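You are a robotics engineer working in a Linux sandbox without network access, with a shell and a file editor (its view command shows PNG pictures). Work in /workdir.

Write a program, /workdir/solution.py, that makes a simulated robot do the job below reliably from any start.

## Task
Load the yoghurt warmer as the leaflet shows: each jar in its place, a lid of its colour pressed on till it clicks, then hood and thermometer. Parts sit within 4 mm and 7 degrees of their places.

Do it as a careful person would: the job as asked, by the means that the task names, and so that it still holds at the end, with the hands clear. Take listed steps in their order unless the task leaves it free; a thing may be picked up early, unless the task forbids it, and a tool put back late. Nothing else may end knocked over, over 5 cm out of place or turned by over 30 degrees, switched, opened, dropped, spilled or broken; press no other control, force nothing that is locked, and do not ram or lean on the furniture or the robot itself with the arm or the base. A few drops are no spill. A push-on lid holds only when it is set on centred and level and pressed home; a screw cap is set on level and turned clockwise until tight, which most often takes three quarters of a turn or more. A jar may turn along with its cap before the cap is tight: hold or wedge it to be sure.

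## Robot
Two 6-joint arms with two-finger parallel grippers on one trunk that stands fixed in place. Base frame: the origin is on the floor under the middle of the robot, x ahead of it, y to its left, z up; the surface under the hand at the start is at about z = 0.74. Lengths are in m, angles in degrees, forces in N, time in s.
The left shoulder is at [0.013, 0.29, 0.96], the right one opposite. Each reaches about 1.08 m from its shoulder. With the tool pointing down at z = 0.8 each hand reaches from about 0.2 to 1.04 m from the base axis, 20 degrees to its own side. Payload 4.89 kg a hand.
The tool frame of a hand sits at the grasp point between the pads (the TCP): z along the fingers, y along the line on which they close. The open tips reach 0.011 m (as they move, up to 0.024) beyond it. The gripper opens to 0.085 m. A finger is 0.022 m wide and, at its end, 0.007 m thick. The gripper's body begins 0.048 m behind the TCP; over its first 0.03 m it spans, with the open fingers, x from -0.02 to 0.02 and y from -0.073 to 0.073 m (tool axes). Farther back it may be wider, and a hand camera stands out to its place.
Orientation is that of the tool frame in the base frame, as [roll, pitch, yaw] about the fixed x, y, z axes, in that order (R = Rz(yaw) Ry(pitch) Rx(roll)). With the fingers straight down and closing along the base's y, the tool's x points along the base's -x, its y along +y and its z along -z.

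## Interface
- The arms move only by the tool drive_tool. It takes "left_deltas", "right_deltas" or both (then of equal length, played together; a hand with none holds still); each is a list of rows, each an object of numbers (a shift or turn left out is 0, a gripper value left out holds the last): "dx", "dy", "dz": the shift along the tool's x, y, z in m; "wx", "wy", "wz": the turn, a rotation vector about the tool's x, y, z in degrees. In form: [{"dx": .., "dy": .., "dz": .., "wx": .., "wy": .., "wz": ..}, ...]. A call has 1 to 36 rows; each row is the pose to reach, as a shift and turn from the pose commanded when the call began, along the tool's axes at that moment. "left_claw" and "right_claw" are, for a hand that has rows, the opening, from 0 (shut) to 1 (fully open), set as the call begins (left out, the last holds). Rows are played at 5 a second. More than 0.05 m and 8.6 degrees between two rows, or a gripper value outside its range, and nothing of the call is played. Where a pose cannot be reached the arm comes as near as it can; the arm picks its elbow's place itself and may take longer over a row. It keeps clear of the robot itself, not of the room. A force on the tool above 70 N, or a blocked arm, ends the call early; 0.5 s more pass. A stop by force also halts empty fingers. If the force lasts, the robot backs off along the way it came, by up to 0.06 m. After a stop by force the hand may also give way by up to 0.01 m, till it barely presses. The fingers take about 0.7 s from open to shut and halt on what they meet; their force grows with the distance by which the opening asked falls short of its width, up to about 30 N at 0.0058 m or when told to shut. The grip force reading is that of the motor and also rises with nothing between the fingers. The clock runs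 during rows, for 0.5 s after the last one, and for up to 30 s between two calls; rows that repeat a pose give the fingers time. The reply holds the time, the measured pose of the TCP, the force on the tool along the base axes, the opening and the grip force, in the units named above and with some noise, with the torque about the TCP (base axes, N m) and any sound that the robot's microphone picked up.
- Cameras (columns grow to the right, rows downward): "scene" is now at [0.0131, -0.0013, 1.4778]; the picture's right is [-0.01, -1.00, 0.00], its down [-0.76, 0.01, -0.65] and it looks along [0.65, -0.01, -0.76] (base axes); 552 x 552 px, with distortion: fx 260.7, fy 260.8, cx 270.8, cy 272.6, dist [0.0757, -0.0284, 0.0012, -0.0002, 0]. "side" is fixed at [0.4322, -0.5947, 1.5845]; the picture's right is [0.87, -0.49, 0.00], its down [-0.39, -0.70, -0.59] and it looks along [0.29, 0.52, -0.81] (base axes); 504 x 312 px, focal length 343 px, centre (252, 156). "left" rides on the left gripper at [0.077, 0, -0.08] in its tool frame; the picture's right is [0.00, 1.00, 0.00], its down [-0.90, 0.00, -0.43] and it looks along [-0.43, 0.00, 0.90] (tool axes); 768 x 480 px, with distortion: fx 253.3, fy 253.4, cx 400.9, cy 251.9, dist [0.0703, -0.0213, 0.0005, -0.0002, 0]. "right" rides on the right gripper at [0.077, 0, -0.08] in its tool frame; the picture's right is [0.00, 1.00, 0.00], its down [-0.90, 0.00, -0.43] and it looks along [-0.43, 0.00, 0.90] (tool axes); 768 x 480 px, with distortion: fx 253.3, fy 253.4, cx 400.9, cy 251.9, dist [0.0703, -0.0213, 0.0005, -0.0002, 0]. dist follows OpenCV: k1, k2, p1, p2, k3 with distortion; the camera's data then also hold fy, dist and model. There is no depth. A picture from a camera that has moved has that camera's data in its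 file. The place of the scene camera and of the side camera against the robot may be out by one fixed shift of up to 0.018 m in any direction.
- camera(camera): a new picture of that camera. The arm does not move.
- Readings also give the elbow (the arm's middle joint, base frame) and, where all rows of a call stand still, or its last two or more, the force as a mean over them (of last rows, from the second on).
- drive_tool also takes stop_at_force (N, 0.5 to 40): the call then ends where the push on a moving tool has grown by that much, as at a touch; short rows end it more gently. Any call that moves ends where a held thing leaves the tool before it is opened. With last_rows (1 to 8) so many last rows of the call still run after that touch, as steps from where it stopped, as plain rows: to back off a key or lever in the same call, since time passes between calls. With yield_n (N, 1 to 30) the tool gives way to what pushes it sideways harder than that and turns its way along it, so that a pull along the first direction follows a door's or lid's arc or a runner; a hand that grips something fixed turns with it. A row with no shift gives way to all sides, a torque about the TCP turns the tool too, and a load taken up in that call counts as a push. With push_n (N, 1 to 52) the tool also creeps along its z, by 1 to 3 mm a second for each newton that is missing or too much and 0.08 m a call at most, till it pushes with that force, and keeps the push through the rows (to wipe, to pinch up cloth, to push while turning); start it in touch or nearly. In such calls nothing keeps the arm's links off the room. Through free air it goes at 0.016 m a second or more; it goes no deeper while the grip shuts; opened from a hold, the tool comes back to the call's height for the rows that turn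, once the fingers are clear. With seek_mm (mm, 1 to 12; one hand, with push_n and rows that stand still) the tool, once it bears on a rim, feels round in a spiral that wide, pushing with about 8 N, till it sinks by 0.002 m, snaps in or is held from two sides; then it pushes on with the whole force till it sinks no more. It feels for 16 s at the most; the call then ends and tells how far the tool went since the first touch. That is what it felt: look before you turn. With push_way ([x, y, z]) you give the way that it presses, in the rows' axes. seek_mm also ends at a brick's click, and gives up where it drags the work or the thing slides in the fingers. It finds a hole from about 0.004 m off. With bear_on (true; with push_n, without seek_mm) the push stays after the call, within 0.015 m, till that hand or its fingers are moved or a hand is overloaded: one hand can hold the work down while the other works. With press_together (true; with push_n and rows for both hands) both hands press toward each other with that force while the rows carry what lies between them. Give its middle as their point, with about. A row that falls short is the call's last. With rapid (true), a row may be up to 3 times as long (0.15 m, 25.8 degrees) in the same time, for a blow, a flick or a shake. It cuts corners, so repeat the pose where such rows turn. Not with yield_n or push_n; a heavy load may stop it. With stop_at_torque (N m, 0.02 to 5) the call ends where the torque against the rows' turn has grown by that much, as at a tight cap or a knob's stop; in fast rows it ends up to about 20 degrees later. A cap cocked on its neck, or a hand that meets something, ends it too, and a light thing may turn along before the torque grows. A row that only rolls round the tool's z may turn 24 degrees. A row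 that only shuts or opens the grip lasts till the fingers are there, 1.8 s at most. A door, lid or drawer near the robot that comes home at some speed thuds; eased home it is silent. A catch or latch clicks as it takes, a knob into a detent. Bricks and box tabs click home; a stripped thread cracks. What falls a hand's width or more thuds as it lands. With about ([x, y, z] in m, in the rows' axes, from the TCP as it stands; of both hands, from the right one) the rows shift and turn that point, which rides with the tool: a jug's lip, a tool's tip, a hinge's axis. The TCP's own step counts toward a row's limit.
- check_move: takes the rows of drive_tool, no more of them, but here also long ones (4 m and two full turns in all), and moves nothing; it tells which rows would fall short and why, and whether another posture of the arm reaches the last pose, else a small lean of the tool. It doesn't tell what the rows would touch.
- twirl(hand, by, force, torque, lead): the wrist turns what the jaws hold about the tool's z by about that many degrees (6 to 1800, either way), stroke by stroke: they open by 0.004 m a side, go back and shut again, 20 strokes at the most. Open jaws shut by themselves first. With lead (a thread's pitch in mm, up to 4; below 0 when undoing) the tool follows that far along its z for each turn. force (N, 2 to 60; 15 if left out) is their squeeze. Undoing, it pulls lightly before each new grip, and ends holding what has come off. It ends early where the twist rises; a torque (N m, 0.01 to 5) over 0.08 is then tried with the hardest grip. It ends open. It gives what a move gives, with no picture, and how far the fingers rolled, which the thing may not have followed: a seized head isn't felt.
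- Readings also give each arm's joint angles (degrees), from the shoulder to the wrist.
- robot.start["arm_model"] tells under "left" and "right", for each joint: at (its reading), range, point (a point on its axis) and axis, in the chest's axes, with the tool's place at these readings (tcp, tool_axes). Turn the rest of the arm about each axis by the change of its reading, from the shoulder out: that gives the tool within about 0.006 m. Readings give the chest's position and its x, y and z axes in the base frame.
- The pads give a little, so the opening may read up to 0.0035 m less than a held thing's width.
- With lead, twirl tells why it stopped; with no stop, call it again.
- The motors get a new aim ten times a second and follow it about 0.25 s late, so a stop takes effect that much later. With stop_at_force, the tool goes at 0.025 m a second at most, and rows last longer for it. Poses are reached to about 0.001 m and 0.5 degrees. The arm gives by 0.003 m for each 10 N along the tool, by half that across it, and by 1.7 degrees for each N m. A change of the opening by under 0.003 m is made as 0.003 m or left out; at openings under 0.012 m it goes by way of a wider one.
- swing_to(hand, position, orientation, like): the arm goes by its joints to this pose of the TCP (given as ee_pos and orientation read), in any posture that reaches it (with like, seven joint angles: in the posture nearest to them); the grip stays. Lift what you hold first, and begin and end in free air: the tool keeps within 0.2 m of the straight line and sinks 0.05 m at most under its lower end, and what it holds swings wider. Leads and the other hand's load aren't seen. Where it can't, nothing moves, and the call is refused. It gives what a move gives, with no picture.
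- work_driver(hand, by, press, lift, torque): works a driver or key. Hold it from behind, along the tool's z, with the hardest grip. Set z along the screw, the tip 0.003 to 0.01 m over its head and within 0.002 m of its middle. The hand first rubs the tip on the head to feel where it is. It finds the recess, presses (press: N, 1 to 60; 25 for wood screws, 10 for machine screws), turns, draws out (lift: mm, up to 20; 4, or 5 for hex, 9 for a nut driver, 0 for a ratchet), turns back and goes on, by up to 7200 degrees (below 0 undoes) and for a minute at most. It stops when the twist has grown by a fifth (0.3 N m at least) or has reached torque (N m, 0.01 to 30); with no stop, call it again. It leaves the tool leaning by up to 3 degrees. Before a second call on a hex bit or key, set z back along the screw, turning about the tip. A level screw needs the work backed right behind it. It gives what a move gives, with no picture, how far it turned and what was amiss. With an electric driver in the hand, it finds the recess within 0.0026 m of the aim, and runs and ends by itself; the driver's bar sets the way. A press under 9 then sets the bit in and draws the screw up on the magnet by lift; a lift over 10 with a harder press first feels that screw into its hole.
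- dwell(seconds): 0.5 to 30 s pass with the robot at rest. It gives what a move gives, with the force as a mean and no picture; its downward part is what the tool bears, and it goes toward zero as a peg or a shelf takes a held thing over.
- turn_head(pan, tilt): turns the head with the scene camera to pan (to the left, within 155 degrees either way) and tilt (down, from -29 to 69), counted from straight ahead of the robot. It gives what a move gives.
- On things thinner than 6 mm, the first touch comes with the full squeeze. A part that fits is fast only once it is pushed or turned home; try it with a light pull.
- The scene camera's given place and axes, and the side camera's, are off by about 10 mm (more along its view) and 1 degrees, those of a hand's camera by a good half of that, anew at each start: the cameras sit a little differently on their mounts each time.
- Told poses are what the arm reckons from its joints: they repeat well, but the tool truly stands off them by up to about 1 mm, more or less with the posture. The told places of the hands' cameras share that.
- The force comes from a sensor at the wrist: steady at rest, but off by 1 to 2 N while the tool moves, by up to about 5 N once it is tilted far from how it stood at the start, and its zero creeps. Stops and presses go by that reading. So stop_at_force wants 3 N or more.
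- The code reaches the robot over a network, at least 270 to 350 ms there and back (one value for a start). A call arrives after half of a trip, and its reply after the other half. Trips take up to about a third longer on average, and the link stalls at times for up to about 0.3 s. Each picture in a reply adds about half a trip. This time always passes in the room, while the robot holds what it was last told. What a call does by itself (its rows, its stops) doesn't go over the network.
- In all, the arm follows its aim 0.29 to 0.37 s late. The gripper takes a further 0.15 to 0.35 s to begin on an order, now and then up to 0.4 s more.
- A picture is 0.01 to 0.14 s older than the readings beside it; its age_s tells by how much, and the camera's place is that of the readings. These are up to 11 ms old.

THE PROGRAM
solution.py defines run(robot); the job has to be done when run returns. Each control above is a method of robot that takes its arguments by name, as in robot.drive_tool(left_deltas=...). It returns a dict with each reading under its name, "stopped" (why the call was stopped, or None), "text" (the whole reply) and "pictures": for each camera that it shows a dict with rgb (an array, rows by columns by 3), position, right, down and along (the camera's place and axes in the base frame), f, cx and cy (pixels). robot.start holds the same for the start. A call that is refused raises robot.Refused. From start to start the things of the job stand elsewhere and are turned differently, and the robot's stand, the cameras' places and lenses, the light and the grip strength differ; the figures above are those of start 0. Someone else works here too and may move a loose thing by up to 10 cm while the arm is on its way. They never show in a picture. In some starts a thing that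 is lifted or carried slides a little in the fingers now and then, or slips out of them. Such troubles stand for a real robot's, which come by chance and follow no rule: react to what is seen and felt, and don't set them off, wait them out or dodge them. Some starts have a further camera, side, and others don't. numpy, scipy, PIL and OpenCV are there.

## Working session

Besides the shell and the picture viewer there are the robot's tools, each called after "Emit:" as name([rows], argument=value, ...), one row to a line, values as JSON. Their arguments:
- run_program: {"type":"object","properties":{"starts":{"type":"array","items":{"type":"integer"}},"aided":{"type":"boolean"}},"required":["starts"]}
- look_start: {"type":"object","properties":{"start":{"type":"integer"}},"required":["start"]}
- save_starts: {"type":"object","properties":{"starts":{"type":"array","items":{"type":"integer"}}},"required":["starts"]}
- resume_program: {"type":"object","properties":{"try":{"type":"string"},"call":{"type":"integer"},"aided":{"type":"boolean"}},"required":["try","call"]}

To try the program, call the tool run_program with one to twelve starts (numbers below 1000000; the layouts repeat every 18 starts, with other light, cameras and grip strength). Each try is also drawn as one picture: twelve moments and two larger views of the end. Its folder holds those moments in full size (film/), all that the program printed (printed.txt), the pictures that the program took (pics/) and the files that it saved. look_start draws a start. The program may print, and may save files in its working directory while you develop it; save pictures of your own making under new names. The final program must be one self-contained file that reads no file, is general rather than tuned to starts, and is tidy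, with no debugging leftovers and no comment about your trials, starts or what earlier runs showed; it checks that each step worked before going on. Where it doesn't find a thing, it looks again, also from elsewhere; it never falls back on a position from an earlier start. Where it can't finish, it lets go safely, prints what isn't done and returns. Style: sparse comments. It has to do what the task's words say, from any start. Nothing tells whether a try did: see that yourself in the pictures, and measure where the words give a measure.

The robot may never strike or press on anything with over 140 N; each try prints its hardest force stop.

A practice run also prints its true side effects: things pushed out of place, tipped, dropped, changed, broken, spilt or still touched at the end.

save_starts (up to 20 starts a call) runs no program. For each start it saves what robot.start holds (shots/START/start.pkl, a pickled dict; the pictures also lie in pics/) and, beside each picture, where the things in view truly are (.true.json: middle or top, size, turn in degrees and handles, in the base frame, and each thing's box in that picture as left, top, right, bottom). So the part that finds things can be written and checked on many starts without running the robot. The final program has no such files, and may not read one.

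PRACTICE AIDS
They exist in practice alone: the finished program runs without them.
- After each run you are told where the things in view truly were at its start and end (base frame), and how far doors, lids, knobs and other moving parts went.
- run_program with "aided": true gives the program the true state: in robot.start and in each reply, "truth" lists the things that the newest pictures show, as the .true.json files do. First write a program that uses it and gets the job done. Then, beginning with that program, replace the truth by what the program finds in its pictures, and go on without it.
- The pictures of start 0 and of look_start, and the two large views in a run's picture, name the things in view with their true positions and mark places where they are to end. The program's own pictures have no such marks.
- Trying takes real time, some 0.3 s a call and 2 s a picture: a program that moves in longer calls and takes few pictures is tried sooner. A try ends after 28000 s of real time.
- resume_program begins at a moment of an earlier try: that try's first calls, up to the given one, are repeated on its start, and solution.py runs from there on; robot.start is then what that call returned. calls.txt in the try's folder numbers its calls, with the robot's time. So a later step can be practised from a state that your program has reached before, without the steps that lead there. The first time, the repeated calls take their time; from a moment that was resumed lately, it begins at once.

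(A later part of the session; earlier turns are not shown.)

```bash
cd /workdir && sed -n 330,640p s3_job.py
```

```text
    def stances(self, thing, place):
        """The poses in which a part can be put down there: right way up, and on its side."""
        if not thing.kind.on_side:
            return [place], []
        upright = [place.spun(t) for t in range(0, 360, 15)]
        return upright, [pose @ thing.kind.on_side for pose in upright[::3]]

    def plan_relay(self, thing, goals):
        """The first leg of a way by a place on the table, with the cost of all legs."""
        best, kind = NO_PLAN, thing.kind
        yaws = range(90, 271, 45) if thing is self.thermometer else [thing.pose.yaw]
        on_end = thing.upset and (thing.pose @ thing.kind.solids[0].frame).lean < 1
        starts = [thing.pose.spun(t) for t in range(0, 360, 30 if on_end else 360)]
        for i, place in enumerate(self.free_places(thing, yaws)[:160:2]):
            if i >= 4 and best.cost < np.inf:
                break
            upright, sides = self.stances(thing, place)
            last = self.plan(thing, place, goals, kind.steepest).cost
            ways = [(upright, last)] + [([side], self.plan(thing, side, upright).cost + last)
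                                        for side in sides if thing.upset]
            for (stops, onward), start in product(ways, starts):
                first = self.plan(thing, start, stops) if onward < best.cost else NO_PLAN
                if first.cost + onward < best.cost:
                    best = first._replace(cost=first.cost + onward)
        return best

    def rise(self, arm):
        arm.move(self.hover(arm, arm.aim), 0.012)

    def pick(self, arm, thing, grip):
        kind = thing.kind
        if arm.opening < 0.08:
            arm.jaws(FULL_OPENING)
        if thing.upset:
            _, pose = self.examine(thing, thing.pose(thing.middle))
            if pose and self.strain(arm, thing, pose, grip) == np.inf:
                pose = None
        elif thing is self.thermometer:
            pose = self.examine_thermometer(thing.pose, [arm])
        else:
            self.travel(arm, self.hover(arm, thing.pose @ grip.tool))
            found = locate(arm.view(), kind.shape, thing.pose, 0.012, FREE if kind.wide else SLIDE,
                           4 * kind.wide, (kind.coarse or []) + kind.shape)
            pose = found.pose if found.support > 0.45 else None
        if not pose:
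            thing.move_to(None, thing.pose)
            raise Mishap(f"the {kind.name} is not where it was")
        thing.move_to(None, pose)
        tool = pose @ grip.tool
        room = self.room(arm, tool, tool(hand_points(grip.width + 6 * MM)), thing)
        self.travel(arm, self.hover(arm, tool).shifted(UP * 0.005))
        arm.jaws(grip.width + np.clip(room + 3 * MM, 6 * MM, 24 * MM))
        if arm.lower(tool) > 2 * MM:
            raise Mishap(f"something is in the way of the {kind.name}")
        arm.jaws(grip.width - 12 * MM)
        if abs(arm.opening + MM - grip.width) > 3 * MM:
            raise Mishap(f"the fingers missed the {kind.name}")
        arm.held, arm.grip = thing, grip
        thing.move_to(arm, pose)
        thing.local = thing.local.shifted([0, -thing.local(grip.anchor)[1], 0])
        self.rise(arm)

    def measure_load(self, arm, view):
        """Follows the held thing if it has slid or swung between the fingers."""
        thing, kind = arm.held, arm.held.kind
        if thing is self.thermometer:
            return
        pose = view.tool @ thing.local
        pivot = Frame(pose(arm.grip.anchor), view.tool.axes)
        freedom = (2, 0.3, 4, 0, 4, 2) if kind.wide else (0.1, 0.1, 4, 0, 0, 0)
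        fits = []
        for swing, slide in product((0, -5, 5) if kind.wide else (0,), (0, -3, 3, -6, 6, -9, 9, 12)):
            guess = pivot @ Frame(UP * slide * MM, turn("y", swing)) @ pivot.inverse() @ pose
            fits.append(fit([view], kind.in_hand or kind.shape, guess, freedom, pivot=pivot))
            if fits[0].support > 0.8:
                break
        found = max(fits, key=lambda f: f.support + 0.1 * (f is fits[0]))
        if found.support < 0.45:
            return
        slide = pivot.inverse()(found.pose(arm.grip.anchor))[2]
        slid = thing.local.shifted(UP * slide)
        swung = view.tool.inverse() @ found.pose
        if length(swung(thing.points) - slid(thing.points)).max() > 4 * MM:
            thing.local = swung
        elif abs(slide) > 1.5 * MM:
            thing.local = slid

    def peer(self, arm, tool, ahead, aside, lift):
        """A view past the load, taken as far off a tool pose as asked or as there is room for."""
        left = tool.axes[:, 1] * [1, 1, 0]
        shift = np.cross(left, UP) * ahead + left * aside
        for share, extra in product((1, 0.7, 0.3), (0, 0.04)):
            moved = tool.shifted(shift * share + UP * (lift + extra))
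            if arm.effort(moved) < np.inf and self.room(arm, moved, arm.body(moved)) > 0.012:
                tool = moved
                break
        self.travel(arm, tool)
        view = arm.view()
        self.measure_load(arm, view)
        return view.without([arm.held])

    def sight(self, arm, host, seat):
        """Looks at the warmer, the host and the load just before the load goes in."""
        thing, steady = arm.held, False
        outlooks = ([[(-0.02, -0.11, lift), (-0.02, 0.11, lift)] for lift in (0, 0, 0.03, 0.06)]
                    if thing.kind.wide else
                    [[(0.04, 0, 0)], [(0.01, 0.05, 0)], [(0.01, -0.05, 0)], [(0.03, 0, 0.06)]])
        for outlook in outlooks:
            above = self.hover(arm, host.pose @ seat @ thing.local.inverse())
            views = [self.peer(arm, above, *offset) for offset in outlook]
            steady = self.find_warmer(views)
            if steady and (host not in self.jars or self.refit(views, host)):
                break
        if not steady:
            raise Mishap(f"the place for the {thing.kind.name} is not in sight")

    def settle(self, arm, goal, depth):
        """Lowers the load into its seat, trying a little aside where it catches on the edge."""
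        stride = (6 if arm.held is self.thermometer else 2) * MM
        for x, y, yaw in NUDGES:
            nudged = goal.spun(yaw).shifted(self.warmer.pose.axes @ [x, y, 0] * stride)
            tool = nudged @ arm.held.local.inverse()
            if x or y or yaw:
                arm.move(tool.shifted(UP * (depth + 6 * MM)), 4 * MM)
            for force in (5, 10):
                left = arm.feel(tool, force)
                if arm.clicked or -8 * MM < left < min(depth / 3, 8 * MM):
                    return True
                if not 0 < left < depth + 5 * MM:
                    return False
        return False

    def let_go(self, arm):
        thing = arm.release()
        arm.jaws(arm.grip.width + 6 * MM)
        return thing

    def insert(self, arm, task, seat):
        for _ in range(3):
            self.sight(arm, task.host, seat)
            goal = task.host.pose @ seat
            self.travel(arm, self.hover(arm, goal @ arm.held.local.inverse()))
            arm.clicked = False
            if self.settle(arm, goal, task.depth):
                self.let_go(arm).move_to(task.host, goal)
            self.rise(arm)
            if not arm.held:
                return
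        raise Mishap(f"the {task.kind.name} does not go into its place")

    def set_down(self, arm, place):
        thing = arm.held
        self.travel(arm, self.hover(arm, place @ thing.local.inverse()))
        self.measure_load(arm, arm.view())
        tool = place @ thing.local.inverse()
        self.travel(arm, self.hover(arm, tool))
        if arm.feel(tool) > 8 * MM:
            raise Mishap(f"something is under the {thing.kind.name}")
        self.let_go(arm).pose = place
        self.rise(arm)

    def press(self, arm, lid):
        """Presses a lid home with the fingertips until it clicks."""
        if not arm.clicked:
            arm.jaws(0.013)
            axes = arm.aim.axes
            down = -UP @ axes
            toe = [0.011 * np.clip(10 * down[0], -1, 1), 0, tip_reach(0.013)]
            tool = Frame(lid.pose(UP * LID_TOP) - axes @ toe, axes)
            arm.move(tool.shifted(UP * 0.01))
            if abs(arm.feel(tool)) < 4 * MM:
                for force in (28, 40, 52):
                    if not arm.clicked:
                        arm.drive([arm.aim] * 8, push_n=force, push_way=down.tolist())
            arm.move(tool.shifted(UP * 0.033))
        if not arm.clicked:
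            raise Mishap(f"the {lid.kind.name} did not click")

    def confirm(self, arm, thing, seat):
        """Checks from above that a fitted part sits in its place."""
        arm.jaws(FULL_OPENING)
        top = np.r_[thing.pose.xy, thing.pose(thing.points)[:, 2].max()]
        if arm.aim.lean < 25 and self.seated(arm.view(), thing, seat):
            return
        for shift in ([-0.04, 0, 0.15], [0, 0.04, 0.17], [0, -0.04, 0.17]):
            view = self.look([arm], top + shift, top)
            if view and self.seated(view, thing, seat):
                return
        raise Mishap(f"the {thing.kind.name} does not sit in its place")

    def seated(self, view, thing, seat):
        if thing is self.thermometer:
            face = Frame(thing.pose([-DIAL_HALF, 0, 0]))
            found = fit([view], DIAL_FACE, face, SLIDE)
            return found.support > 0.4 and length(found.pose.xy - face.xy) < 4 * MM
        if thing.kind.wide:
            found = fit([view], thing.kind.shape, thing.host.pose @ seat, FREE, (5, 4, 2.5, 1.6))
            error = (thing.host.pose @ seat).inverse() @ found.pose
            if found.support < 0.5 or error.lean > 1.3 or abs(error.origin[2]) > 2.5 * MM:
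                return False
        self.find_warmer([view])
        return self.refit([view], thing) and length(thing.local.origin - seat.origin) < 4 * MM

    def goals(self, task):
        turns = (0, 180) if task.kind in (RACK_KIND, HOOD_KIND) else range(0, 360, 15)
        return [(task.host.pose @ task.seat).spun(t) for t in turns]

    def advance(self, tasks):
        """Carries the handiest part to its seat, or else to where a hand can take it there."""
        self.strains.clear()
        pairs = [(thing, task) for thing, task in product(self.standing(), tasks)
                 if thing.kind is task.kind and thing not in self.fitted]
        pairs = [(thing, task) for thing, task in pairs if thing.upset
                 or thing.pose.origin[2] > TABLE + thing.kind.rest + 4 * MM] or pairs
        self.wanted = (pairs[0][1] if pairs else tasks[0]).kind
        if not pairs:
            raise Mishap(f"no {self.wanted.name} is in sight")
        ways = [(self.plan(thing, thing.pose, self.goals(task), task.kind.steepest), task)
                for thing, task in pairs if not thing.upset] or [(NO_PLAN, tasks[0])]
        plan, task = min(ways, key=lambda way: way[0].cost - 20 * self.goals(way[1])[0].origin[0])
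        if plan.cost > 9:
            for thing, some in dict(pairs).items():
                relay = self.plan_relay(thing, self.goals(some))
                if relay.cost < plan.cost:
                    plan, task = relay, None
        _, arm, thing, grip, start, goal = plan
        if not thing:
            raise Mishap(f"no hand can take the {self.wanted.name}")
        self.wanted, thing.pose = thing.kind, start
        self.pick(arm, thing, grip)
        if not task:
            self.set_down(arm, goal)
            return
        seat = task.host.pose.inverse() @ goal
        self.insert(arm, task, seat)
        if thing in self.lids:
            self.press(arm, thing)
        else:
            self.confirm(arm, thing, seat)
        self.fitted.append(thing)
        tasks.remove(task)

    def free_hands(self):
        for arm in self.arms:
            if not arm.held and arm.opening < 0.075:
                arm.jaws(arm.opening + 8 * MM)
            self.rise(arm)
            if arm.held:
                poses = (pose for place in self.free_places(arm.held, range(0, 360, 45))[:400]
                         for pose in sum(self.stances(arm.held, place), []))
                pose = next((p for p in poses if self.strain(arm, arm.held, p, arm.grip) < 7), None)
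                if not pose:
                    raise Mishap(f"there is no room to put the {arm.held.kind.name} down")
                self.set_down(arm, pose)

    def persist(self, step):
        """Takes a step; after a mishap it frees the hands, looks round and takes it again."""
        for attempt in range(6):
            try:
                if attempt and self.outline is not None:
                    self.free_hands()
                    self.survey()
                return step()
            except Mishap as mishap:
                print(f"Setback: {mishap}.")
        raise Stuck

    def install(self, tasks):
        for _ in range(2 * len(tasks) + 8):
            self.persist(lambda: self.advance(tasks))
            if not tasks:
                return
        raise Stuck

    def steps(self, colours):
        yield [Task(RACK_KIND, self.warmer, Frame(UP * WARMER_FLOOR), WARMER_TOP - WARMER_FLOOR)]
        way = np.sign(self.rack.local.axes[0, 0])
        yield [Task(JAR_KINDS[colour], self.rack, Frame([way * x, way * y, 0]), RACK_PLATE)
               for (x, y), colour in zip(HOLES, colours)]
        yield [Task(lid.kind, jar, Frame(UP * LID_SEAT), JAR_TOP - LID_SEAT)
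               for lid, jar in zip(self.lids, self.jars)]
        yield [Task(HOOD_KIND, self.warmer, Frame(UP * WARMER_LEDGE), WARMER_TOP - WARMER_LEDGE)]
        yield [Task(THERMOMETER_KIND, self.hood, Frame(UP * (KNOB_TOP + DIAL_HALF), STEM_DOWN),
                    STEM_END - DIAL_HALF)]

    def load_warmer(self):
        for tasks in self.steps(self.persist(self.first_survey)):
            self.install(tasks)

    def withdraw(self):
        self.free_hands()
        for arm in self.arms:
            self.park(arm)


def run(robot):
    job = Job(robot)
    with suppress(Stuck):
        job.load_warmer()
    with suppress(Stuck):
        job.persist(job.withdraw)
    undone = [thing.kind.name for thing in job.things[3:] if thing not in job.fitted]
    print("Not fitted: " + ", ".join(undone) + "." if undone else "The warmer is loaded.")
```

```bash
cd /workdir && cat s1_vision.py
```

```text
"""Loads the yoghurt warmer: rack, jars, lids, hood, thermometer."""
from collections import namedtuple
from contextlib import suppress
from copy import copy
from dataclasses import dataclass
from functools import lru_cache
from itertools import cycle, permutations, product

import cv2
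import numpy as np
from scipy.optimize import least_squares
from scipy.spatial.transform import Rotation

MM = 0.001
TABLE = 0.74
UP = np.array([0.0, 0.0, 1.0])
COLOURS = ("white", "green", "purple")
HUES = dict(zip(COLOURS, ("grey", "green", "purple")))

# Heights count from a part's own foot.
WARMER_FLOOR, WARMER_LEDGE, WARMER_TOP = 10 * MM, 44 * MM, 50.8 * MM
RACK_PLATE, POST_TOP, POST_OFFSET = 21 * MM, 58 * MM, 36 * MM
HOLE_PITCH, HOLE_ROW = 72 * MM, 37 * MM
JAR_TOP, LID_TOP, LID_SEAT = 57.8 * MM, 12.4 * MM, 50 * MM
JAR_RADIUS, LID_RADIUS = 25 * MM, 27 * MM
HOOD_TOP, KNOB_TOP = 38.2 * MM, 62 * MM
DIAL_RADIUS, DIAL_HALF, STEM_END = 18 * MM, 6.5 * MM, 65.5 * MM
BLOCK_TOP = 55 * MM
LEAFLET_HALF, LEAFLET_SLANT, LEAFLET_SLOPE = 0.21, 0.3, 60


def turn(axis, degrees):
    return Rotation.from_euler(axis, degrees, degrees=True).as_matrix()


def wrap(degrees, period=360.0):
    return (degrees + period / 2) % period - period / 2


def length(vectors):
    return np.linalg.norm(vectors, axis=-1)


def unit(vectors):
    return vectors / length(vectors)[..., None]


class Frame:
    """A rigid pose; calling it maps local points into the parent frame."""

    def __init__(self, origin, axes=np.eye(3)):
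        self.origin, self.axes = np.array(origin, float), axes

    def __call__(self, points):
        return np.asarray(points) @ self.axes.T + self.origin

    def __matmul__(self, other):
        return Frame(self(other.origin), self.axes @ other.axes)

    def inverse(self):
        return Frame(-self.origin @ self.axes, self.axes.T)

    @property
    def xy(self):
        return self.origin[:2]

    @property
    def yaw(self):
        return np.degrees(np.arctan2(self.axes[1, 0], self.axes[0, 0]))

    @property
    def lean(self):
        return np.degrees(np.arccos(min(abs(self.axes[2, 2]), 1)))

    @property
    def rotation(self):
        return Rotation.from_matrix(self.axes).as_rotvec(degrees=True)

    def shifted(self, shift):
        return Frame(self.origin + shift, self.axes)

    def spun(self, degrees):
        return Frame(self.origin, turn("z", degrees) @ self.axes)


def flat(xy, height=0.0, yaw=0.0):
    return Frame([xy[0], xy[1], TABLE + height], turn("z", yaw))


# ---------------------------------------------------------------- pictures

def tip_reach(opening):
    """How far the fingertips stand out beyond the TCP."""
    return np.sqrt(0.057 ** 2 - (opening / 2 - 0.006) ** 2) - 0.0328


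def lattice(xs, ys, zs):
    return np.stack(np.meshgrid(xs, ys, zs, indexing="ij"), -1).reshape(-1, 3)


def tool_frame(reply, side):
    return Frame(reply[side + "_ee_pos"], turn("xyz", reply[side + "_orientation"]))


def log_tones(picture):
    """Log brightness, red against green, blue against green."""
    smooth = cv2.GaussianBlur(np.float32(picture["rgb"]), (0, 0), 0.7)
    red, green, blue = cv2.split(np.log(smooth + 8))
    return cv2.merge([(red + green + blue) / 3, red - green, blue - green])


def table_grey(picture):
    some = log_tones(picture)[:280:3, ::3].reshape(-1, 3)
    dull = (abs(some[:, 1] - 0.07) < 0.2) & (abs(some[:, 2] + 0.1) < 0.25)
    return np.median(some[dull & (some[:, 0] > 3.9)], axis=0)


class View:
    """A hand camera's picture, in tones relative to the table's grey."""

    def __init__(self, reply, side, mount, grey):
        self.picture = picture = reply["pictures"][side]
        axes = np.column_stack([picture["right"], picture["down"], picture["along"]])
        self.told = Frame(picture["position"], Rotation.from_matrix(axes).as_matrix())
        self.tool = tool_frame(reply, side)
        self.opening = reply[side + "_grip_width"]
        self.grey = grey
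        self.remount(mount)

    def camera_with(self, mount):
        return self.told @ Frame(mount[:3], Rotation.from_rotvec(mount[3:]).as_matrix())

    def remount(self, mount):
        """Applies the camera's mounting error and blanks out the gripper."""
        self.camera = self.camera_with(mount)
        half, tip = self.opening / 2, tip_reach(self.opening)
        pad = lattice([-0.011, 0.011], [half, half + 0.012], [tip - 0.045, tip])
        link = np.r_[lattice([-0.017, 0.017], [half - 0.001, half + 0.026], [tip - 0.041]),
                     lattice([-0.02, 0.02], [0.012, 0.073], [-0.07])]
        palm = lattice([-0.02, 0.02], [0, 0.04], [-0.07, -0.047])
        self.image = log_tones(self.picture) - self.grey
        for part, mirror in product((pad, link, palm), (1, -1)):
            self.blank(self.tool(part * [1, mirror, 1]))

    def blank(self, corners):
        hull = cv2.convexHull(np.int32(self.project(corners)))
        cv2.fillConvexPoly(self.image, hull, (np.nan,) * 3)
        cv2.polylines(self.image, [hull], True, (np.nan,) * 3, 6)

    def without(self, things):
        """A copy in which these things are blanked out."""
        view = copy(self)
        view.image = self.image.copy()
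        for thing in things:
            for solid in thing.kind.solids:
                view.blank(thing.pose(solid.points))
        return view

    def project(self, points, camera=None):
        camera, lens = camera or self.camera, self.picture
        local = (points - camera.origin) @ camera.axes
        depth = np.maximum(local[..., 2], 0.005)
        x, y = local[..., 0] / depth, local[..., 1] / depth
        k1, k2, p1, p2, k3 = lens.get("dist", np.zeros(5))
        r2 = np.minimum(x * x + y * y, 3.0)
        gain = 1 + r2 * (k1 + r2 * (k2 + r2 * k3))
        u = x * gain + 2 * p1 * x * y + p2 * (r2 + 2 * x * x)
        v = y * gain + 2 * p2 * x * y + p1 * (r2 + 2 * y * y)
        return np.stack([lens["f"] * u + lens["cx"] - 0.5,
                         lens.get("fy", lens["f"]) * v + lens["cy"] - 0.5], -1)

    def sample(self, points):
        """Tones at a 2-D array of points; NaN where they are out of sight."""
        return cv2.remap(self.image, np.float32(self.project(points)), None,
                         cv2.INTER_LINEAR, borderValue=(np.nan,) * 3)


# ---------------------------------------------------------------- outlines

def ramp(value, low, high):
    return np.clip((value - low) / (high - low), 0, 1)


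TINTS = {
    "white": lambda v, r, b: ramp(v, 0.05, 0.25) * ramp(abs(r) + abs(b), 0.35, 0.2),
    "green": lambda v, r, b: ramp(np.minimum(-b, -2 * r), 0.1, 0.25),
    "purple": lambda v, r, b: ramp(np.minimum(b, 2 * r), 0.08, 0.2),
    "blue": lambda v, r, b: ramp(np.minimum(b, -r), 0.18, 0.32),
    "teal": lambda v, r, b: ramp(-r - 2 * abs(b - 0.1), 0.15, 0.35),
    "wood": lambda v, r, b: ramp(np.minimum(r, -b), 0.08, 0.18),
    "clear": lambda v, r, b: ramp(b - r, 0.04, 0.14) * ramp(abs(r) + abs(b), 0.6, 0.4),
    "grey": lambda v, r, b: ramp(abs(r) + abs(b), 0.25, 0.12),
}


def tint(name, tones):
    return TINTS[name](tones[..., 0], tones[..., 1], tones[..., 2])


def dot(a, b):
    return np.einsum("...i,...i", a, b)


def border(name):
    """Cue for a step in colour that has the named tint on its inner side."""
    def cue(inner, _, outer):
        step = inner - outer
        size = np.maximum(step[..., 0], 0) if name == "white" else np.sqrt(dot(step, step))
        return tint(name, inner) * size
    return cue


def excess(inner, middle, outer):
    """What is left of a thin line's colour after taking away any blend of its two sides."""
    span, offset = outer - inner, middle - inner
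    return offset - span * np.clip(dot(offset, span) / (dot(span, span) + 1e-6), 0, 1)[..., None]


def streak(*tones):
    return 2 * length(excess(*tones))


def glass_streak(*tones):
    rest = excess(*tones)
    return 2 * np.maximum(rest[..., 0], 0) + 4 * np.maximum(rest[..., 2] - rest[..., 1], 0)


def bright_streak(inner, middle, outer):
    return 2 * np.maximum(middle[..., 0] - np.maximum(inner[..., 0], outer[..., 0]), 0)


def brighter(inner, _, outer):
    return np.maximum(inner[..., 0] - outer[..., 0], 0)


def shade(_, middle, outer):
    return 1.5 * np.maximum(outer[..., 0] - middle[..., 0], 0)


def bluer(inner, _, outer):
    step = inner - outer
    return (1.5 * np.maximum(step[..., 2] - step[..., 1], 0) * tint("clear", inner)
            * ramp(step[..., 0], -0.6, -0.35))


# An edge is probed `gap` to either side of its points, along their outward normals.
# Where it faces the camera, the outline runs along the foot of the `wall` under it.
Edge = namedtuple("Edge", "points normals cue gap wall", defaults=[0])


def ring(radius, height, cue, gap=0.6 * MM, centre=(0, 0), count=64):
    angles = np.linspace(0, 2 * np.pi, count, endpoint=False)
    normals = np.c_[np.cos(angles), np.sin(angles), np.zeros(count)]
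    return Edge(normals * radius + [*centre, height], normals, cue, gap)


def line(start, end, height, cue, gap=0.6 * MM, count=24):
    along = unit(np.subtract(end, start, dtype=float))
    points = np.linspace([*start, height], [*end, height], count + 2)[1:-1]
    return Edge(points, np.tile([along[1], -along[0], 0], (count, 1)), cue, gap)


def joined(edges):
    return edges[0]._replace(points=np.concatenate([e.points for e in edges]),
                             normals=np.concatenate([e.normals for e in edges]))


def rectangle(a, b, height, cue, gap=0.6 * MM, count=24):
    corners = [(-a, -b), (a, -b), (a, b), (-a, b)]
    return joined([line(corners[i - 1], corners[i], height, cue, gap, count) for i in range(4)])


HOLES = [(column * HOLE_PITCH, row * HOLE_ROW) for column in (-1, 0, 1) for row in (-1, 1)]
LID_SIDE = {c: [ring(26.3 * MM, LID_TOP, border(hue))._replace(wall=12.4 * MM)]
            for c, hue in HUES.items()}
LID = {**LID_SIDE, "white": [ring(26.5 * MM, LID_TOP, border("white"))]}
RIM = {c: [ring(21.45 * MM, JAR_TOP, streak if c == "purple" else glass_streak, 2 * MM, count=96)]
       for c in COLOURS}
JAR = {c: [ring(21.5 * MM, 50 * MM, border(c), 7 * MM),
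           ring(20.5 * MM, 50 * MM, border(c), 3 * MM, count=32)] for c in COLOURS}
WARMER = [rectangle(116.8 * MM, 81.8 * MM, WARMER_TOP, bright_streak, 2.2 * MM, 40)]
RACK = [joined([rectangle(108.5 * MM, 73.5 * MM, RACK_PLATE, border("blue"))._replace(wall=2 * MM)]
               + [ring(-26.2 * MM, RACK_PLATE, None, centre=h, count=32) for h in HOLES])]
KNOB = [ring(13.4 * MM, KNOB_TOP, border("teal"), count=48)._replace(wall=20 * MM),
        ring(-3.2 * MM, KNOB_TOP - 3.3 * MM, brighter, count=24)]
HOOD = [rectangle(113.8 * MM, 78.9 * MM, HOOD_TOP, bluer, 1 * MM, 40)] + KNOB
BLOCK = [rectangle(25 * MM, 28 * MM, BLOCK_TOP, border("wood"), count=10)]
PAGE = Frame([0, 0, 6 * MM], turn("y", -LEAFLET_SLOPE))
LEAFLET = ([line((0, LEAFLET_HALF), (0, -LEAFLET_HALF), PAGE.origin[2], border("white"), 2 * MM)]
           + [Edge(PAGE([[up, s * LEAFLET_HALF, 0] for s in (-1, 1)] * 3),
                   np.array([[0.0, s, 0] for s in (-1, 1)] * 3), border("white"), 2 * MM)
              for up in (0.02, 0.08, 0.15, 0.23)])
STEM = line((DIAL_HALF + MM, 0), (STEM_END, 0), 0, bright_streak, 3.5 * MM, 20)
DIAL_SIDES = joined([line((x, -x), (x, x), 17.5 * MM, brighter, MM, 6)
                     for x in (-DIAL_HALF, DIAL_HALF)])
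DIAL_GLINT = line((0, -5 * MM), (0, 5 * MM), 17.5 * MM, bright_streak, 9 * MM, 8)
DIAL_FACE = [ring(17.5 * MM, 0, brighter, MM)]
DIAL_SHADOW = ring(20 * MM, -DIAL_RADIUS, shade, 20 * MM, count=12)


# ---------------------------------------------------------------- finding

def sweep(views, shape, centre, reach, yaws=(0,), height=0.0, step=2 * MM, slack=0):
    """Scores a level shape at each place and turn; gives the best score and turn per place."""
    margin = int(max(length(e.points[:, :2]).max() for e in shape) / step) + 2
    rows, columns = (2 * np.ceil(np.broadcast_to(reach, 2) / step) + 1).astype(int)
    xs, ys = (c + (np.arange(n + 2 * margin) - n // 2 - margin) * step
              for c, n in zip(centre, (rows, columns)))
    grow = np.ones((2 * slack + 1,) * 2, np.uint8)
    layers = []
    for edge in shape:
        plane = lattice(xs, ys, [TABLE + height + edge.points[0, 2]]).reshape(len(xs), -1, 3)
        total = np.zeros((16, len(xs), len(ys)), np.float32)
        weights = np.zeros_like(total)
        gap = np.hypot(edge.gap / step, 1.3)
        for view in views:
            middle = np.concatenate([view.sample(strip) for strip in np.array_split(plane, 8)])
            weight = np.float32(unit(view.camera.origin - plane)[..., 2] ** 4)
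            for k, angle in enumerate(np.arange(8) * np.pi / 8):
                sides = [cv2.warpAffine(middle, np.array([[1, 0, s * np.sin(angle)],
                                                          [0, 1, s * np.cos(angle)]]),
                                        (len(ys), len(xs)), borderMode=cv2.BORDER_REPLICATE)
                         for s in (gap, -gap)]
                for way, (inner, outer) in ((k, sides), (k + 8, sides[::-1])):
                    cue = edge.cue(inner, middle, outer)
                    seen = ~np.isnan(cue)
                    cue = np.where(seen, cue * cue / (cue * cue + 0.03), 0)
                    total[way] += weight * cv2.dilate(cue, grow) * seen
                    weights[way] += weight * seen
        layers.append(total / (weights + 0.02 * len(views)))
    best = np.zeros((rows, columns), np.float32)
    best_yaw = np.zeros_like(best)
    for yaw in yaws:
        score, axes = np.zeros_like(best), turn("z", yaw)
        for edge, layer in zip(shape, layers):
            cells = np.rint(edge.points @ axes.T / step).astype(int) + margin
            normals = edge.normals @ axes.T
            ways = np.rint(np.arctan2(normals[:, 1], normals[:, 0]) * 8 / np.pi).astype(int)
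            for (i, j, _), k in zip(cells, ways):
                score += layer[k, i:i + rows, j:j + columns]
        best_yaw[score > best] = yaw
        best = np.maximum(best, score)
    places = lattice(xs[margin:-margin], ys[margin:-margin], [TABLE + height])
    return best.ravel() / sum(len(e.points) for e in shape), places, best_yaw.ravel()


def peaks(swept, count=1, apart=0.04):
    """The best separate (score, pose) pairs of a sweep."""
    scores, places, yaws = swept
    found = []
    for _ in range(count):
        i = scores.argmax()
        found.append((scores[i], Frame(places[i], turn("z", yaws[i]))))
        scores = np.where(length(places - places[i]) < apart, 0, scores)
    return found


def outline(view, edge, pose):
    facing = dot(pose.inverse()(view.camera.origin) - edge.points, edge.normals) > 0
    return edge._replace(points=edge.points - np.outer(facing, UP * edge.wall))


def trace(view, edge, pose, reach):
    """Follows each normal to the strongest cue: pixel, pixel-to-metre normal, found, visible."""
    step = 0.2 * MM
    n, gap = int(reach / step), int(round(edge.gap / step))
    points, normals = pose(edge.points), edge.normals @ pose.axes.T
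    tangents = np.cross(pose.axes[:, 2], normals)
    probes = points[:, None] + normals[:, None] * np.arange(-n - gap, n + gap + 1)[:, None] * step
    tones = sum(view.sample(probes + tangents[:, None] * s * MM) for s in (-0.6, 0, 0.6)) / 3
    cue = edge.cue(tones[:, :-2 * gap], tones[:, gap:-gap], tones[:, 2 * gap:])
    steep = unit(view.camera.origin - points) @ pose.axes[:, 2] > 0.25
    visible = steep & ~np.isnan(cue).any(axis=1)
    cue = np.nan_to_num(cue)
    offsets = np.arange(-n, n + 1) * step
    top = (cue * (1 - 0.3 * (offsets / reach) ** 2)).argmax(axis=1)
    strength = cue[np.arange(len(cue)), top]
    crest = np.maximum(cue - 0.7 * strength[:, None], 0)
    crest *= abs(offsets - offsets[top, None]) < 1.1 * MM
    shift = crest @ offsets / (crest.sum(axis=1) + 1e-9)
    hits = points + normals * shift[:, None]
    pixels = view.project(hits)
    across = (view.project(hits + tangents * MM) - pixels)[:, ::-1] * [1, -1]
    across *= MM / (dot(view.project(hits + normals * MM) - pixels, across)[:, None] + 1e-12)
    return pixels, across, visible & (strength > 0.05) & (top > 0) & (top < 2 * n), visible


# Freedoms of a fit: how far a pose may stray, along and about the pivot's axes (mm, degrees).
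SLIDE, LEVEL, FREE = (20, 20, 0, 0, 0, 0), (20, 20, 0, 0, 0, 10), (4, 4, 4, 3, 3, 2)
Fit = namedtuple("Fit", "pose support seen")


def fit(views, shape, pose, freedom=LEVEL, reaches=(4, 2.5, 1.6), pivot=None):
    """Draws an outline onto the pictures; support is the share of its visible part that matches."""
    spread = np.r_[np.multiply(freedom[:3], MM), np.radians(freedom[3:])]
    free = np.flatnonzero(spread)
    pivot = pivot or Frame(pose(np.concatenate([e.points for e in shape]).mean(axis=0)))
    local = pivot.inverse() @ pose

    def moved(values):
        change = np.zeros(6)
        change[free] = values * spread[free]
        return pivot @ Frame(change[:3], Rotation.from_rotvec(change[3:]).as_matrix()) @ local

    def misses(values):
        frame = moved(values)
        return np.concatenate([dot(view.project(frame(points)) - pixels, across)[found]
                               for view, points, pixels, across, found, _ in traces])

    values = np.zeros(len(free))
    for reach in reaches:
        edges = [(view, outline(view, edge, moved(values))) for view in views for edge in shape]
        traces = [(view, edge.points, *trace(view, edge, moved(values), reach * MM))
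                  for view, edge in edges]
        for scale in np.array([0.5, 0.3, 0.2, 0.2]) * reach * MM:
            miss = misses(values)
            slopes = np.array([(misses(values + 1e-3 * e) - miss) / 1e-3
                               for e in np.eye(len(free))])
            weighted = slopes / (1 + (miss / scale) ** 2) ** 2 / (0.7 * MM) ** 2
            values = values - np.linalg.solve(weighted @ slopes.T + np.eye(len(free)),
                                              weighted @ miss + values)
    visible = np.concatenate([t[-1] for t in traces])
    matched = np.sum(abs(misses(values)) < 0.35 * reaches[-1] * MM)
    return Fit(moved(values), matched / max(visible.sum(), 0.2 * len(visible)), visible.mean())


def locate(view, shape, pose, reach, freedom, swing=0, coarse=None):
    """Finds a shape near its expected pose in one close picture."""
    yaws = pose.yaw + np.arange(-swing, swing + 0.5, 1.0)
    swept = sweep([view], coarse or shape, pose.xy, reach, yaws, pose.origin[2] - TABLE, 1.5 * MM)
    return fit([view], shape, peaks(swept)[0][1], freedom, (4, 4, 2.5, 1.6))


def calibrate(views, marks, mount, reach):
    """The mounting error that makes round things (coarse shape, shape, pose) agree in all views."""
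    sightings = []
    for view in views:
        for i, (coarse, shape, pose) in enumerate(marks):
            top = UP * shape[0].points[0, 2]
            sight = view.camera.origin - pose(top)
            if unit(sight)[2] < 0.6 or np.isnan(view.sample(pose(top)[None, None])).any():
                continue
            found = locate(view, shape, pose, reach, (20, 20, 20, 0, 0, 0), coarse=coarse)
            if found.support > 0.6 and found.seen > 0.8:
                sightings.append((view, i, top[2], view.project(found.pose(top))))

    def misses(values):
        cameras = {view: view.camera_with(values[:6]) for view in views}
        shifts = values[6:].reshape(-1, 2)
        errors = [view.project(np.r_[marks[i][2].xy + shifts[i], TABLE + top], cameras[view])
                  - pixel for view, i, top, pixel in sightings]
        return np.concatenate(errors + [values[:6] * 15, values[6:]])

    values = np.r_[mount, np.zeros(2 * len(marks))]
    for loss in ("soft_l1", "cauchy"):
        values = least_squares(misses, values, loss=loss, f_scale=0.5, x_scale=MM).x
    for view in views:
        view.remount(values[:6])
    return values[:6]


def read_plan(views, leaflet):
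    """The colour for each hole, from the leaflet's view from above; None if it is unreadable."""
    discs = np.array([[0.0635 + 0.395 * y, -0.1515 - 0.395 * x, 0] for x, y in HOLES])
    shifts = lattice(*[np.arange(-12, 13, 2) * MM] * 2, [0])
    probes = shifts[:, None, None] + discs[:, None] + ring(5 * MM, 0, None, count=8).points
    readings = []
    for view in views:
        tones = view.sample((leaflet @ PAGE)(probes).reshape(-1, 8, 3)).reshape(probes.shape)
        match = {colour: np.nan_to_num(tint(printed, tones)).mean(axis=2)
                 for colour, printed in HUES.items()}
        readings += [(np.prod([match[c][:, i] for i, c in enumerate(plan)], axis=0).max(), plan)
                     for plan in set(permutations(COLOURS * 2))]
    score, plan = max(readings)
    return plan if score > 0.3 else None


def face_panel(views, warmer):
    """The warmer's pose turned so that its teal panel is on the -y wall."""
    wall = lattice(np.linspace(-0.06, 0.06, 25), [-0.083], np.linspace(0.014, 0.032, 5))

    def evidence(pose):
        shares = [np.nan_to_num(tint("teal", view.sample(pose(wall)[None]))).mean()
                  for view in views
                  if unit(pose.inverse()(view.camera.origin) - wall.mean(axis=0))[1] < -0.2]
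        return max(shares, default=0.05)

    return max(warmer, warmer.spun(180), key=evidence)


# ---------------------------------------------------------------- finding fallen parts

# A crease lies on a body's outline wherever just one of its two faces looks at the camera.
Crease = namedtuple("Crease", "points first second cue gap backed")


def drum(radius, low, high, cue, gap=0.0):
    rim = ring(radius, 0, None, count=24)
    facets = [rim.normals @ turn("z", angle) for angle in (-7.5, 7.5)]
    parts = [(rim.points + UP * z, *facets) for z in np.arange(low + 3 * MM, high, 6 * MM)]
    if radius:
        parts += [(rim.points + UP * z, rim.normals, np.tile(cap, (24, 1)))
                  for z, cap in ((low, -UP), (high, UP))]
    return Crease(*map(np.concatenate, zip(*parts)), cue, gap, False)


def blade(edge, face=UP):
    """A flat edge as a crease that the body hides from behind."""
    points, bevel = edge.points[::3], edge.normals[::3] / 50
    return Crease(points, bevel + face, bevel - face, edge.cue, edge.gap, True)


def leanings(most, step, spins=(0,)):
    angles = [(spin - way, lean, way) for lean in range(0, most + 1, step) for spin in spins
              for way in np.arange(0, 360, step / max(np.sin(np.radians(lean)), 0.01))]
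    return Rotation.from_euler("zyz", angles, degrees=True).as_rotvec()


def blotches(views, hue, centre, reach, size):
    """Scores places in the space over the table by how surely all views show the hue there."""
    step = 5 * MM
    xs, ys = (np.arange(c - r, c + r, step) for c, r in zip(centre, reach))
    places = lattice(xs, ys, TABLE + np.arange(8, 120, 10) * MM)
    total, weights = 0, 0.02 * len(views)
    for view in views:
        share = np.concatenate([tint(hue, view.sample(strip[None])[0])
                                for strip in np.split(places, len(xs))])
        weight = unit(view.camera.origin - places)[:, 2] ** 4 * ~np.isnan(share)
        total, weights = total + weight * np.nan_to_num(share), weights + weight
    scores = (total / weights).reshape(len(xs), len(ys), -1) ** 3
    return cv2.GaussianBlur(scores, (0, 0), size / 6 / step).ravel(), places, np.zeros(len(places))


def match(views, crease, origins, axes, gap):
    """For each pose, how well the crease's share of the outline shows in the views."""
    total, count = np.zeros((2, len(origins)))
    for view in views:
        eyes = np.einsum("ni,nij->nj", view.camera.origin - origins, axes)
        a, b = (eyes @ face.T - dot(crease.points, face) for face in (crease.first, crease.second))
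        n, p = np.nonzero(a * b < 0)
        if not len(n):
            continue
        normals = unit(crease.first[p] * abs(b[n, p, None]) + crease.second[p] * abs(a[n, p, None]))
        probes = np.stack([crease.points[p] + normals * side * max(gap, crease.gap)
                           for side in (-1, 0, 1)], axis=1)
        tones = view.sample(probes @ axes[n].transpose(0, 2, 1) + origins[n, None])
        cue = np.where(crease.backed & (b[n, p] > 0), 0.1, crease.cue(*tones.transpose(1, 0, 2)))
        total += np.bincount(n, np.nan_to_num(cue * cue / (cue * cue + 0.03)), len(origins))
        count += np.bincount(n, 1 - 0.7 * np.isnan(cue), len(origins))
    return total / np.maximum(count, 1)


def tumble(views, creases, place, turns):
    """The best (score, pose) of a body near a place, climbing from each of these turns."""
    middle = creases[0].points.mean(axis=0)
    size = np.mean([length(crease.points - middle).mean() for crease in creases])

    def poses(guesses):
        axes = Rotation.from_rotvec(guesses[:, 3:] / size).as_matrix()
        return guesses[:, :3] - axes @ middle, axes

    def winners(trials, gap):
        batches = map(poses, np.array_split(trials.reshape(-1, 6), trials.size // 1800 + 1))
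        scores = np.hstack([[match(views, c, *batch, gap) for c in creases] for batch in batches])
        scores = np.average(scores, 0, [3, 2][:len(creases)]).reshape(len(trials), -1)
        order = np.argsort(-scores.max(axis=1))
        return trials[order, scores.argmax(axis=1)[order]], scores.max()

    offsets = lattice(*[np.arange(-24, 25, 8) * MM] * 3)
    starts = np.broadcast_arrays(place + offsets[length(offsets) < 0.026], turns[:, None] * size)
    guesses, score = winners(np.concatenate(starts, axis=-1), 7 * MM)
    moves = np.r_[np.zeros((1, 6)), np.eye(6), -np.eye(6)]
    for gap, keep in ((5 * MM, 120), (3 * MM, 60), (2 * MM, 20), (1.2 * MM, 6)):
        for stride in np.linspace(1, 0.3, 9) * gap:
            guesses, score = winners(guesses[:keep, None] + moves * stride, gap)
    origins, axes = poses(guesses)
    return score, Frame(origins[0], axes[0])


def squared(pose, middle, rest_lean, former):
    """A round body's pose with y level, and with its axis upright or level where it nearly is."""
    x, y, z = pose.axes[:, 2]
    lean = np.degrees(np.arctan2(np.hypot(x, y), z))
    if abs(wrap(lean, 90)) < 7:
        lean = 90 * round(lean / 90)
    if lean % 180 == 0:
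        x, y, _ = np.cross(former.axes[:, 1], UP)
    axes = turn("yz", [lean - rest_lean, np.degrees(np.arctan2(y, x))])
    return Frame(pose(middle) - axes @ middle, axes)
```

```bash
cd /workdir && cat dev.py inject.py state.py t18.py resume.py; ls runs | tail -20
```

```text
# ---- development wrapper
import pickle, time, traceback, os
cv2.setNumThreads(1)
np.set_printoptions(precision=1, suppress=True, linewidth=200)
class Dev:
    out=None; truth=[]; n=0; pics=0; job=None; mishaps=0; limit=MAXMISHAPS; quiet=False
def log(*a): print(*a,file=Dev.out,flush=True)
class Rec:
    def __init__(s,r): s.r=r; s.start=r.start; s.Refused=r.Refused; s.f=open('rec.pkl','wb'); pickle.dump({k:v for k,v in r.start.items() if k!='pictures'},s.f)
    def __getattr__(s,name):
        def call(**k):
            r=getattr(s.r,name)(**k)
            q=dict(r); q['pictures']={c:{**p,'rgb':cv2.imencode('.png',p['rgb'])[1]} for c,p in (r.get('pictures') or {}).items()}
            pickle.dump((name,k,q),s.f); s.f.flush(); return r
        return call
class Logged:
    def __init__(s,r): s.r=r; s.start=r.start; s.Refused=r.Refused
    def __getattr__(s,name):
        def call(**k):
            r=getattr(s.r,name)(**k); Dev.n+=1
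            if name=='camera':
                Dev.truth=r.get('truth',[]); log(f'  #{Dev.n} pic {k["camera"]}')
            else:
                h='left' if 'left_deltas' in k else 'right'
                o={a[-5:]:np.round(b,2).tolist() for a,b in k.items() if 'deltas' not in a}
                x={a[:50]:str(b)[:150] for a,b in r.items() if a not in s.start and a not in('truth','pictures') and 'mean f' not in a and 'allow' not in a and 'as was asked' not in str(b)}
                log(f'  #{Dev.n}{"" if o or x else "~"} t{r["t"]:.0f} {h[0]}',(np.array(r[h+'_ee_pos'])-[0,0,TABLE])*1e3,'F',np.array(r[h+'_force']),'w%.1f'%(r[h+'_grip_width']*1e3),o or '',x or '','touch' if 'as was asked' in str(r['stopped']) else '')
            return r
        return call
def terr(thing):
    n=thing.kind.name.split()[-1]; n={'jar':'yoghurt jar','warmer':'yoghurt warmer'}.get(n,n)
    c=[t for t in Dev.truth if n in t['name']]
    if not c or not thing.local: return ''
    m=thing.pose((thing.points.min(0)+thing.points.max(0))/2)
    t=min(c,key=lambda t:length(m-t['centre']))
    return 'err %s yaw %.1f tilt %s'%((m-t['centre'])*1e3,wrap(thing.pose.yaw-t['yaw'],90) if len(thing.kind.yaws)>1 else 0,t['tilt'])
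def brief(a):
    if isinstance(a,Thing): return a.kind.name
    if isinstance(a,Task): return a.kind.name+' on '+a.host.kind.name
    if isinstance(a,Arm): return a.side
    if isinstance(a,Grip): return 'grip(w%.0f lean%.0f)'%(a.width*1e3,a.tool.lean)
    if isinstance(a,Frame): return '%s y%.1f'%(a.origin*1e3,a.yaw)+(' tilt%.0f'%np.degrees(np.arccos(max(a.axes[2,2],-1))) if a.axes[2,2]<.999 else '')
    if type(a) is tuple: return '%.2f %s'%(a[0],brief(a[1]))
    if isinstance(a,(list,dict)): return '[%d]'%len(a)
    return str(a)[:60]
def spy(cls,name,after=None):
    f=getattr(cls,name,None)
    if not f: return
    def g(self,*a,**k):
        Dev.job=self
        if not after: log(name.upper(),*map(brief,a),'cpu%.0f'%time.process_time())
        r=f(self,*a,**k)
        if after: log(' ',name,brief(r),after(self,*a))
        return r
    setattr(cls,name,g)
for _n in('pick','insert','set_down','press','confirm','survey','free_hands','advance','plan_relay'): spy(Job,_n)
spy(Job,'find_warmer',lambda s,*a:terr(s.warmer)); spy(Job,'refit',lambda s,v,t,*a:brief(t)+' '+brief(t.local)+' '+terr(t))
_ml=Job.measure_load
def measure_load(s,arm,view):
    Dev.quiet=True; old=arm.held.local; F=[]; h=Dev.hook; Dev.hook=lambda *a:F.append(a); _ml(s,arm,view); Dev.quiet=False; Dev.hook=h
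    if F:
        b=max(F,key=lambda a:a[3].support); h(*b); d=b[3].pose@(view.tool@old).inverse()
        log('  load s%.2f/%.2f'%(F[0][3].support,b[3].support),(b[3].pose.origin-view.tool(old.origin))*1e3,d.rotation,'MOVED' if arm.held.local is not old else '',terr(arm.held))
    else: log('  load',terr(arm.held))
Job.measure_load=measure_load
spy(Job,'rummage'); spy(Job,'examine',lambda s,t,p:'%s at %s'%(t.kind.name,p*1e3)); spy(Job,'examine_thermometer',lambda s,*a:'')
spy(Job,'spot',lambda s,v,ts,*a:'; '.join(t.kind.name+' '+(str(np.int32(np.r_[t.pose.xy*1e3,t.pose.yaw])) if t.pose else 'NONE') for t in ts))
_fit,_cal,_peaks=fit,calibrate,peaks
def fit(views,shape,pose,*a,**k):
    r=_fit(views,shape,pose,*a,**k); d=pose.inverse()@r.pose
    if not Dev.quiet: log('    fit s%.2f v%.2f'%(r.support,r.seen),d.origin*1e3,d.rotation)
    Dev.last=(views,shape,pose,r); Dev.hook(views,shape,pose,r)
    return r
Dev.hook=lambda *a:None
def peaks(*a,**k):
    r=_peaks(*a,**k)
    if not Dev.quiet: log('    ~peaks',[round(float(s),2) for s,p in r])
    return r
def calibrate(*a):
    Dev.quiet=True; r=_cal(*a); Dev.quiet=False; log('  cal',r*1e3); return r
def _mi(self,m):
    Exception.__init__(self,m); log('MISHAP',m); Dev.mishaps+=1
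    if Dev.mishaps>Dev.limit: raise KeyError('too many mishaps: '+m)
Mishap.__init__=_mi
_run=run
def run(robot,record=True):
    Dev.out=open('log.txt' if record else '/tmp/replay%d.txt'%os.getpid(),'w')
    try: _run(Logged(Rec(robot) if record else robot))
    except Exception: log(traceback.format_exc()); print(traceback.format_exc()[-300:])

_follow=Arm.follow;_pk=Job.pick
class Inj: left=None; rng=None; last=False; n=0
def pick(s,arm,thing,grip):
    Inj.left=None
    if Inj.rng is None: Inj.rng=np.random.default_rng(int(s.warmer.pose.origin[0]*1e6))
    upset=thing.upset
    _pk(s,arm,thing,grip)
    p=ODDS[thing.kind.name.split()[-1]]
    if not upset and thing.kind not in s.doubtful and Inj.n<MOST and Inj.rng.random()<p:
        Inj.left=int(Inj.rng.uniform(0,1.15)*length(arm.aim.xy-s.warmer.pose.xy)/.025)
Job.pick=pick
def follow(s,poses):
    if s.held and Inj.left is not None:
        k=Inj.left
        if k<len(poses):
            Inj.left=None;Inj.n+=1
            if k: _follow(s,poses[:k])
            log('INJECT',s.held.kind.name)
            s.drive((poses[k:]+poses[-1:]*4)[:5],**{s.side+'_claw':(s.grip.width+.008)/FULL_OPENING});s.jaws(s.grip.width-12*MM)
        else: Inj.left-=len(poses)
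    return _follow(s,poses)
Arm.follow=follow
"""job(RUN,CALL): a Job of the current core in the state of that run"""
import subprocess,pickle,os,shutil,rp
from core import *
def job(run,N):
    d=rp.rundir(str(run));cache='/tmp/state_%s_%d.pkl'%(os.path.basename(d),N)
    if not os.path.exists(cache):
        shutil.copy('solution.py','/tmp/keep.py');subprocess.run(['python','resume.py',str(run),str(N),'sn1.py']);shutil.copy('/tmp/keep.py','solution.py')
    S=pickle.load(open(cache,'rb'))
    j=Job(rp.Replay(d))
    for t,(h,l) in zip(j.things,S['things']):
        t.host=None if h is None else j.things[h];t.local=l and Frame(l[0],np.array(l[1]))
    j.fitted=[j.things[i] for i in S['fitted']];j.outline=np.float32(S['outline'])
    for a,(m,g) in zip(j.arms,S['arms']): a.mount=np.array(m);a.grey=np.float32(g)
    return j
from state import *
np.set_printoptions(precision=3,suppress=True)
j=job(17,275)
for t in j.things: print(t.kind.name,t.pose.origin,round(t.pose.yaw),t in j.fitted)
lid=[l for l in j.lids if l not in j.fitted][0]
jar=[x for x in j.jars if not any(l.host is x for l in j.lids)][0]
goal=jar.pose@Frame(UP*LID_SEAT)
for arm in j.arms:
  for g in lid.kind.grips:
    if g.tool.lean<1:
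        tool=goal@g.tool
        hand=tool(hand_points(g.width+6*MM))
        print(arm.side,round(tool.yaw),'%.2f %.2f'%(arm.effort(tool),arm.effort(tool.shifted(UP*.09))),'stretch %.3f'%arm.wrist(tool.shifted(UP*.09))[1],'room %.1f'%(1e3*j.room(arm,tool,hand,lid)),'%.1f'%(1e3*j.gap(hand,lid)))
"""resume.py RUN CALL snippet.py : solution.py = dev build + the state at the first advance() after CALL + snippet(job)"""
import rp,sys,pickle,os,numpy as np
d=rp.rundir(sys.argv[1]);N=int(sys.argv[2]);cache='/tmp/state_%s_%d.pkl'%(os.path.basename(d),N)
if not os.path.exists(cache):
    m=rp.module(d)
    def trap(name):
        f=getattr(m.Job,name)
        def g(s,*a):
            if m.Dev.n>=N:
                S=dict(things=[(s.things.index(t.host) if t.host in s.things else None,t.local and (t.local.origin.tolist(),t.local.axes.tolist())) for t in s.things],
                  fitted=[s.things.index(t) for t in getattr(s,"fitted",[t for t in s.things if t.host])],arms=[(a.mount.tolist(),a.grey.tolist()) for a in s.arms],outline=s.outline.tolist(),n=m.Dev.n)
                pickle.dump(S,open(cache,'wb'));raise SystemExit
            return f(s,*a)
        setattr(m.Job,name,g)
    trap('advance');trap('free_hands')
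    try: m.run(rp.Replay(d),False)
    except SystemExit: pass
S=pickle.load(open(cache,'rb'));print('state after call',S['n'])
open('solution.py','w').write(open('devsol.py').read()+'\nSTATE=%r\n'%S+open(sys.argv[3]).read()+'''
def _run(robot):
    job=Job(robot)
    for t,(h,l) in zip(job.things,STATE['things']):
        t.host=None if h is None else job.things[h];t.local=l and Frame(l[0],np.array(l[1]))
    job.fitted=[job.things[i] for i in STATE['fitted']];job.outline=np.float32(STATE['outline'])
    for a,(m,g) in zip(job.arms,STATE['arms']): a.mount=np.array(m);a.grey=np.float32(g)
    snippet(job)
''')
013_start13
013_start15
013_start16
013_start17
014_start17
015_start17
016_start36
016_start37
016_start38
016_start39
016_start40
016_start41
017_start40
018_start37
019_start38
020_start41
021_start0
021_start1
021_start2
021_start3
```

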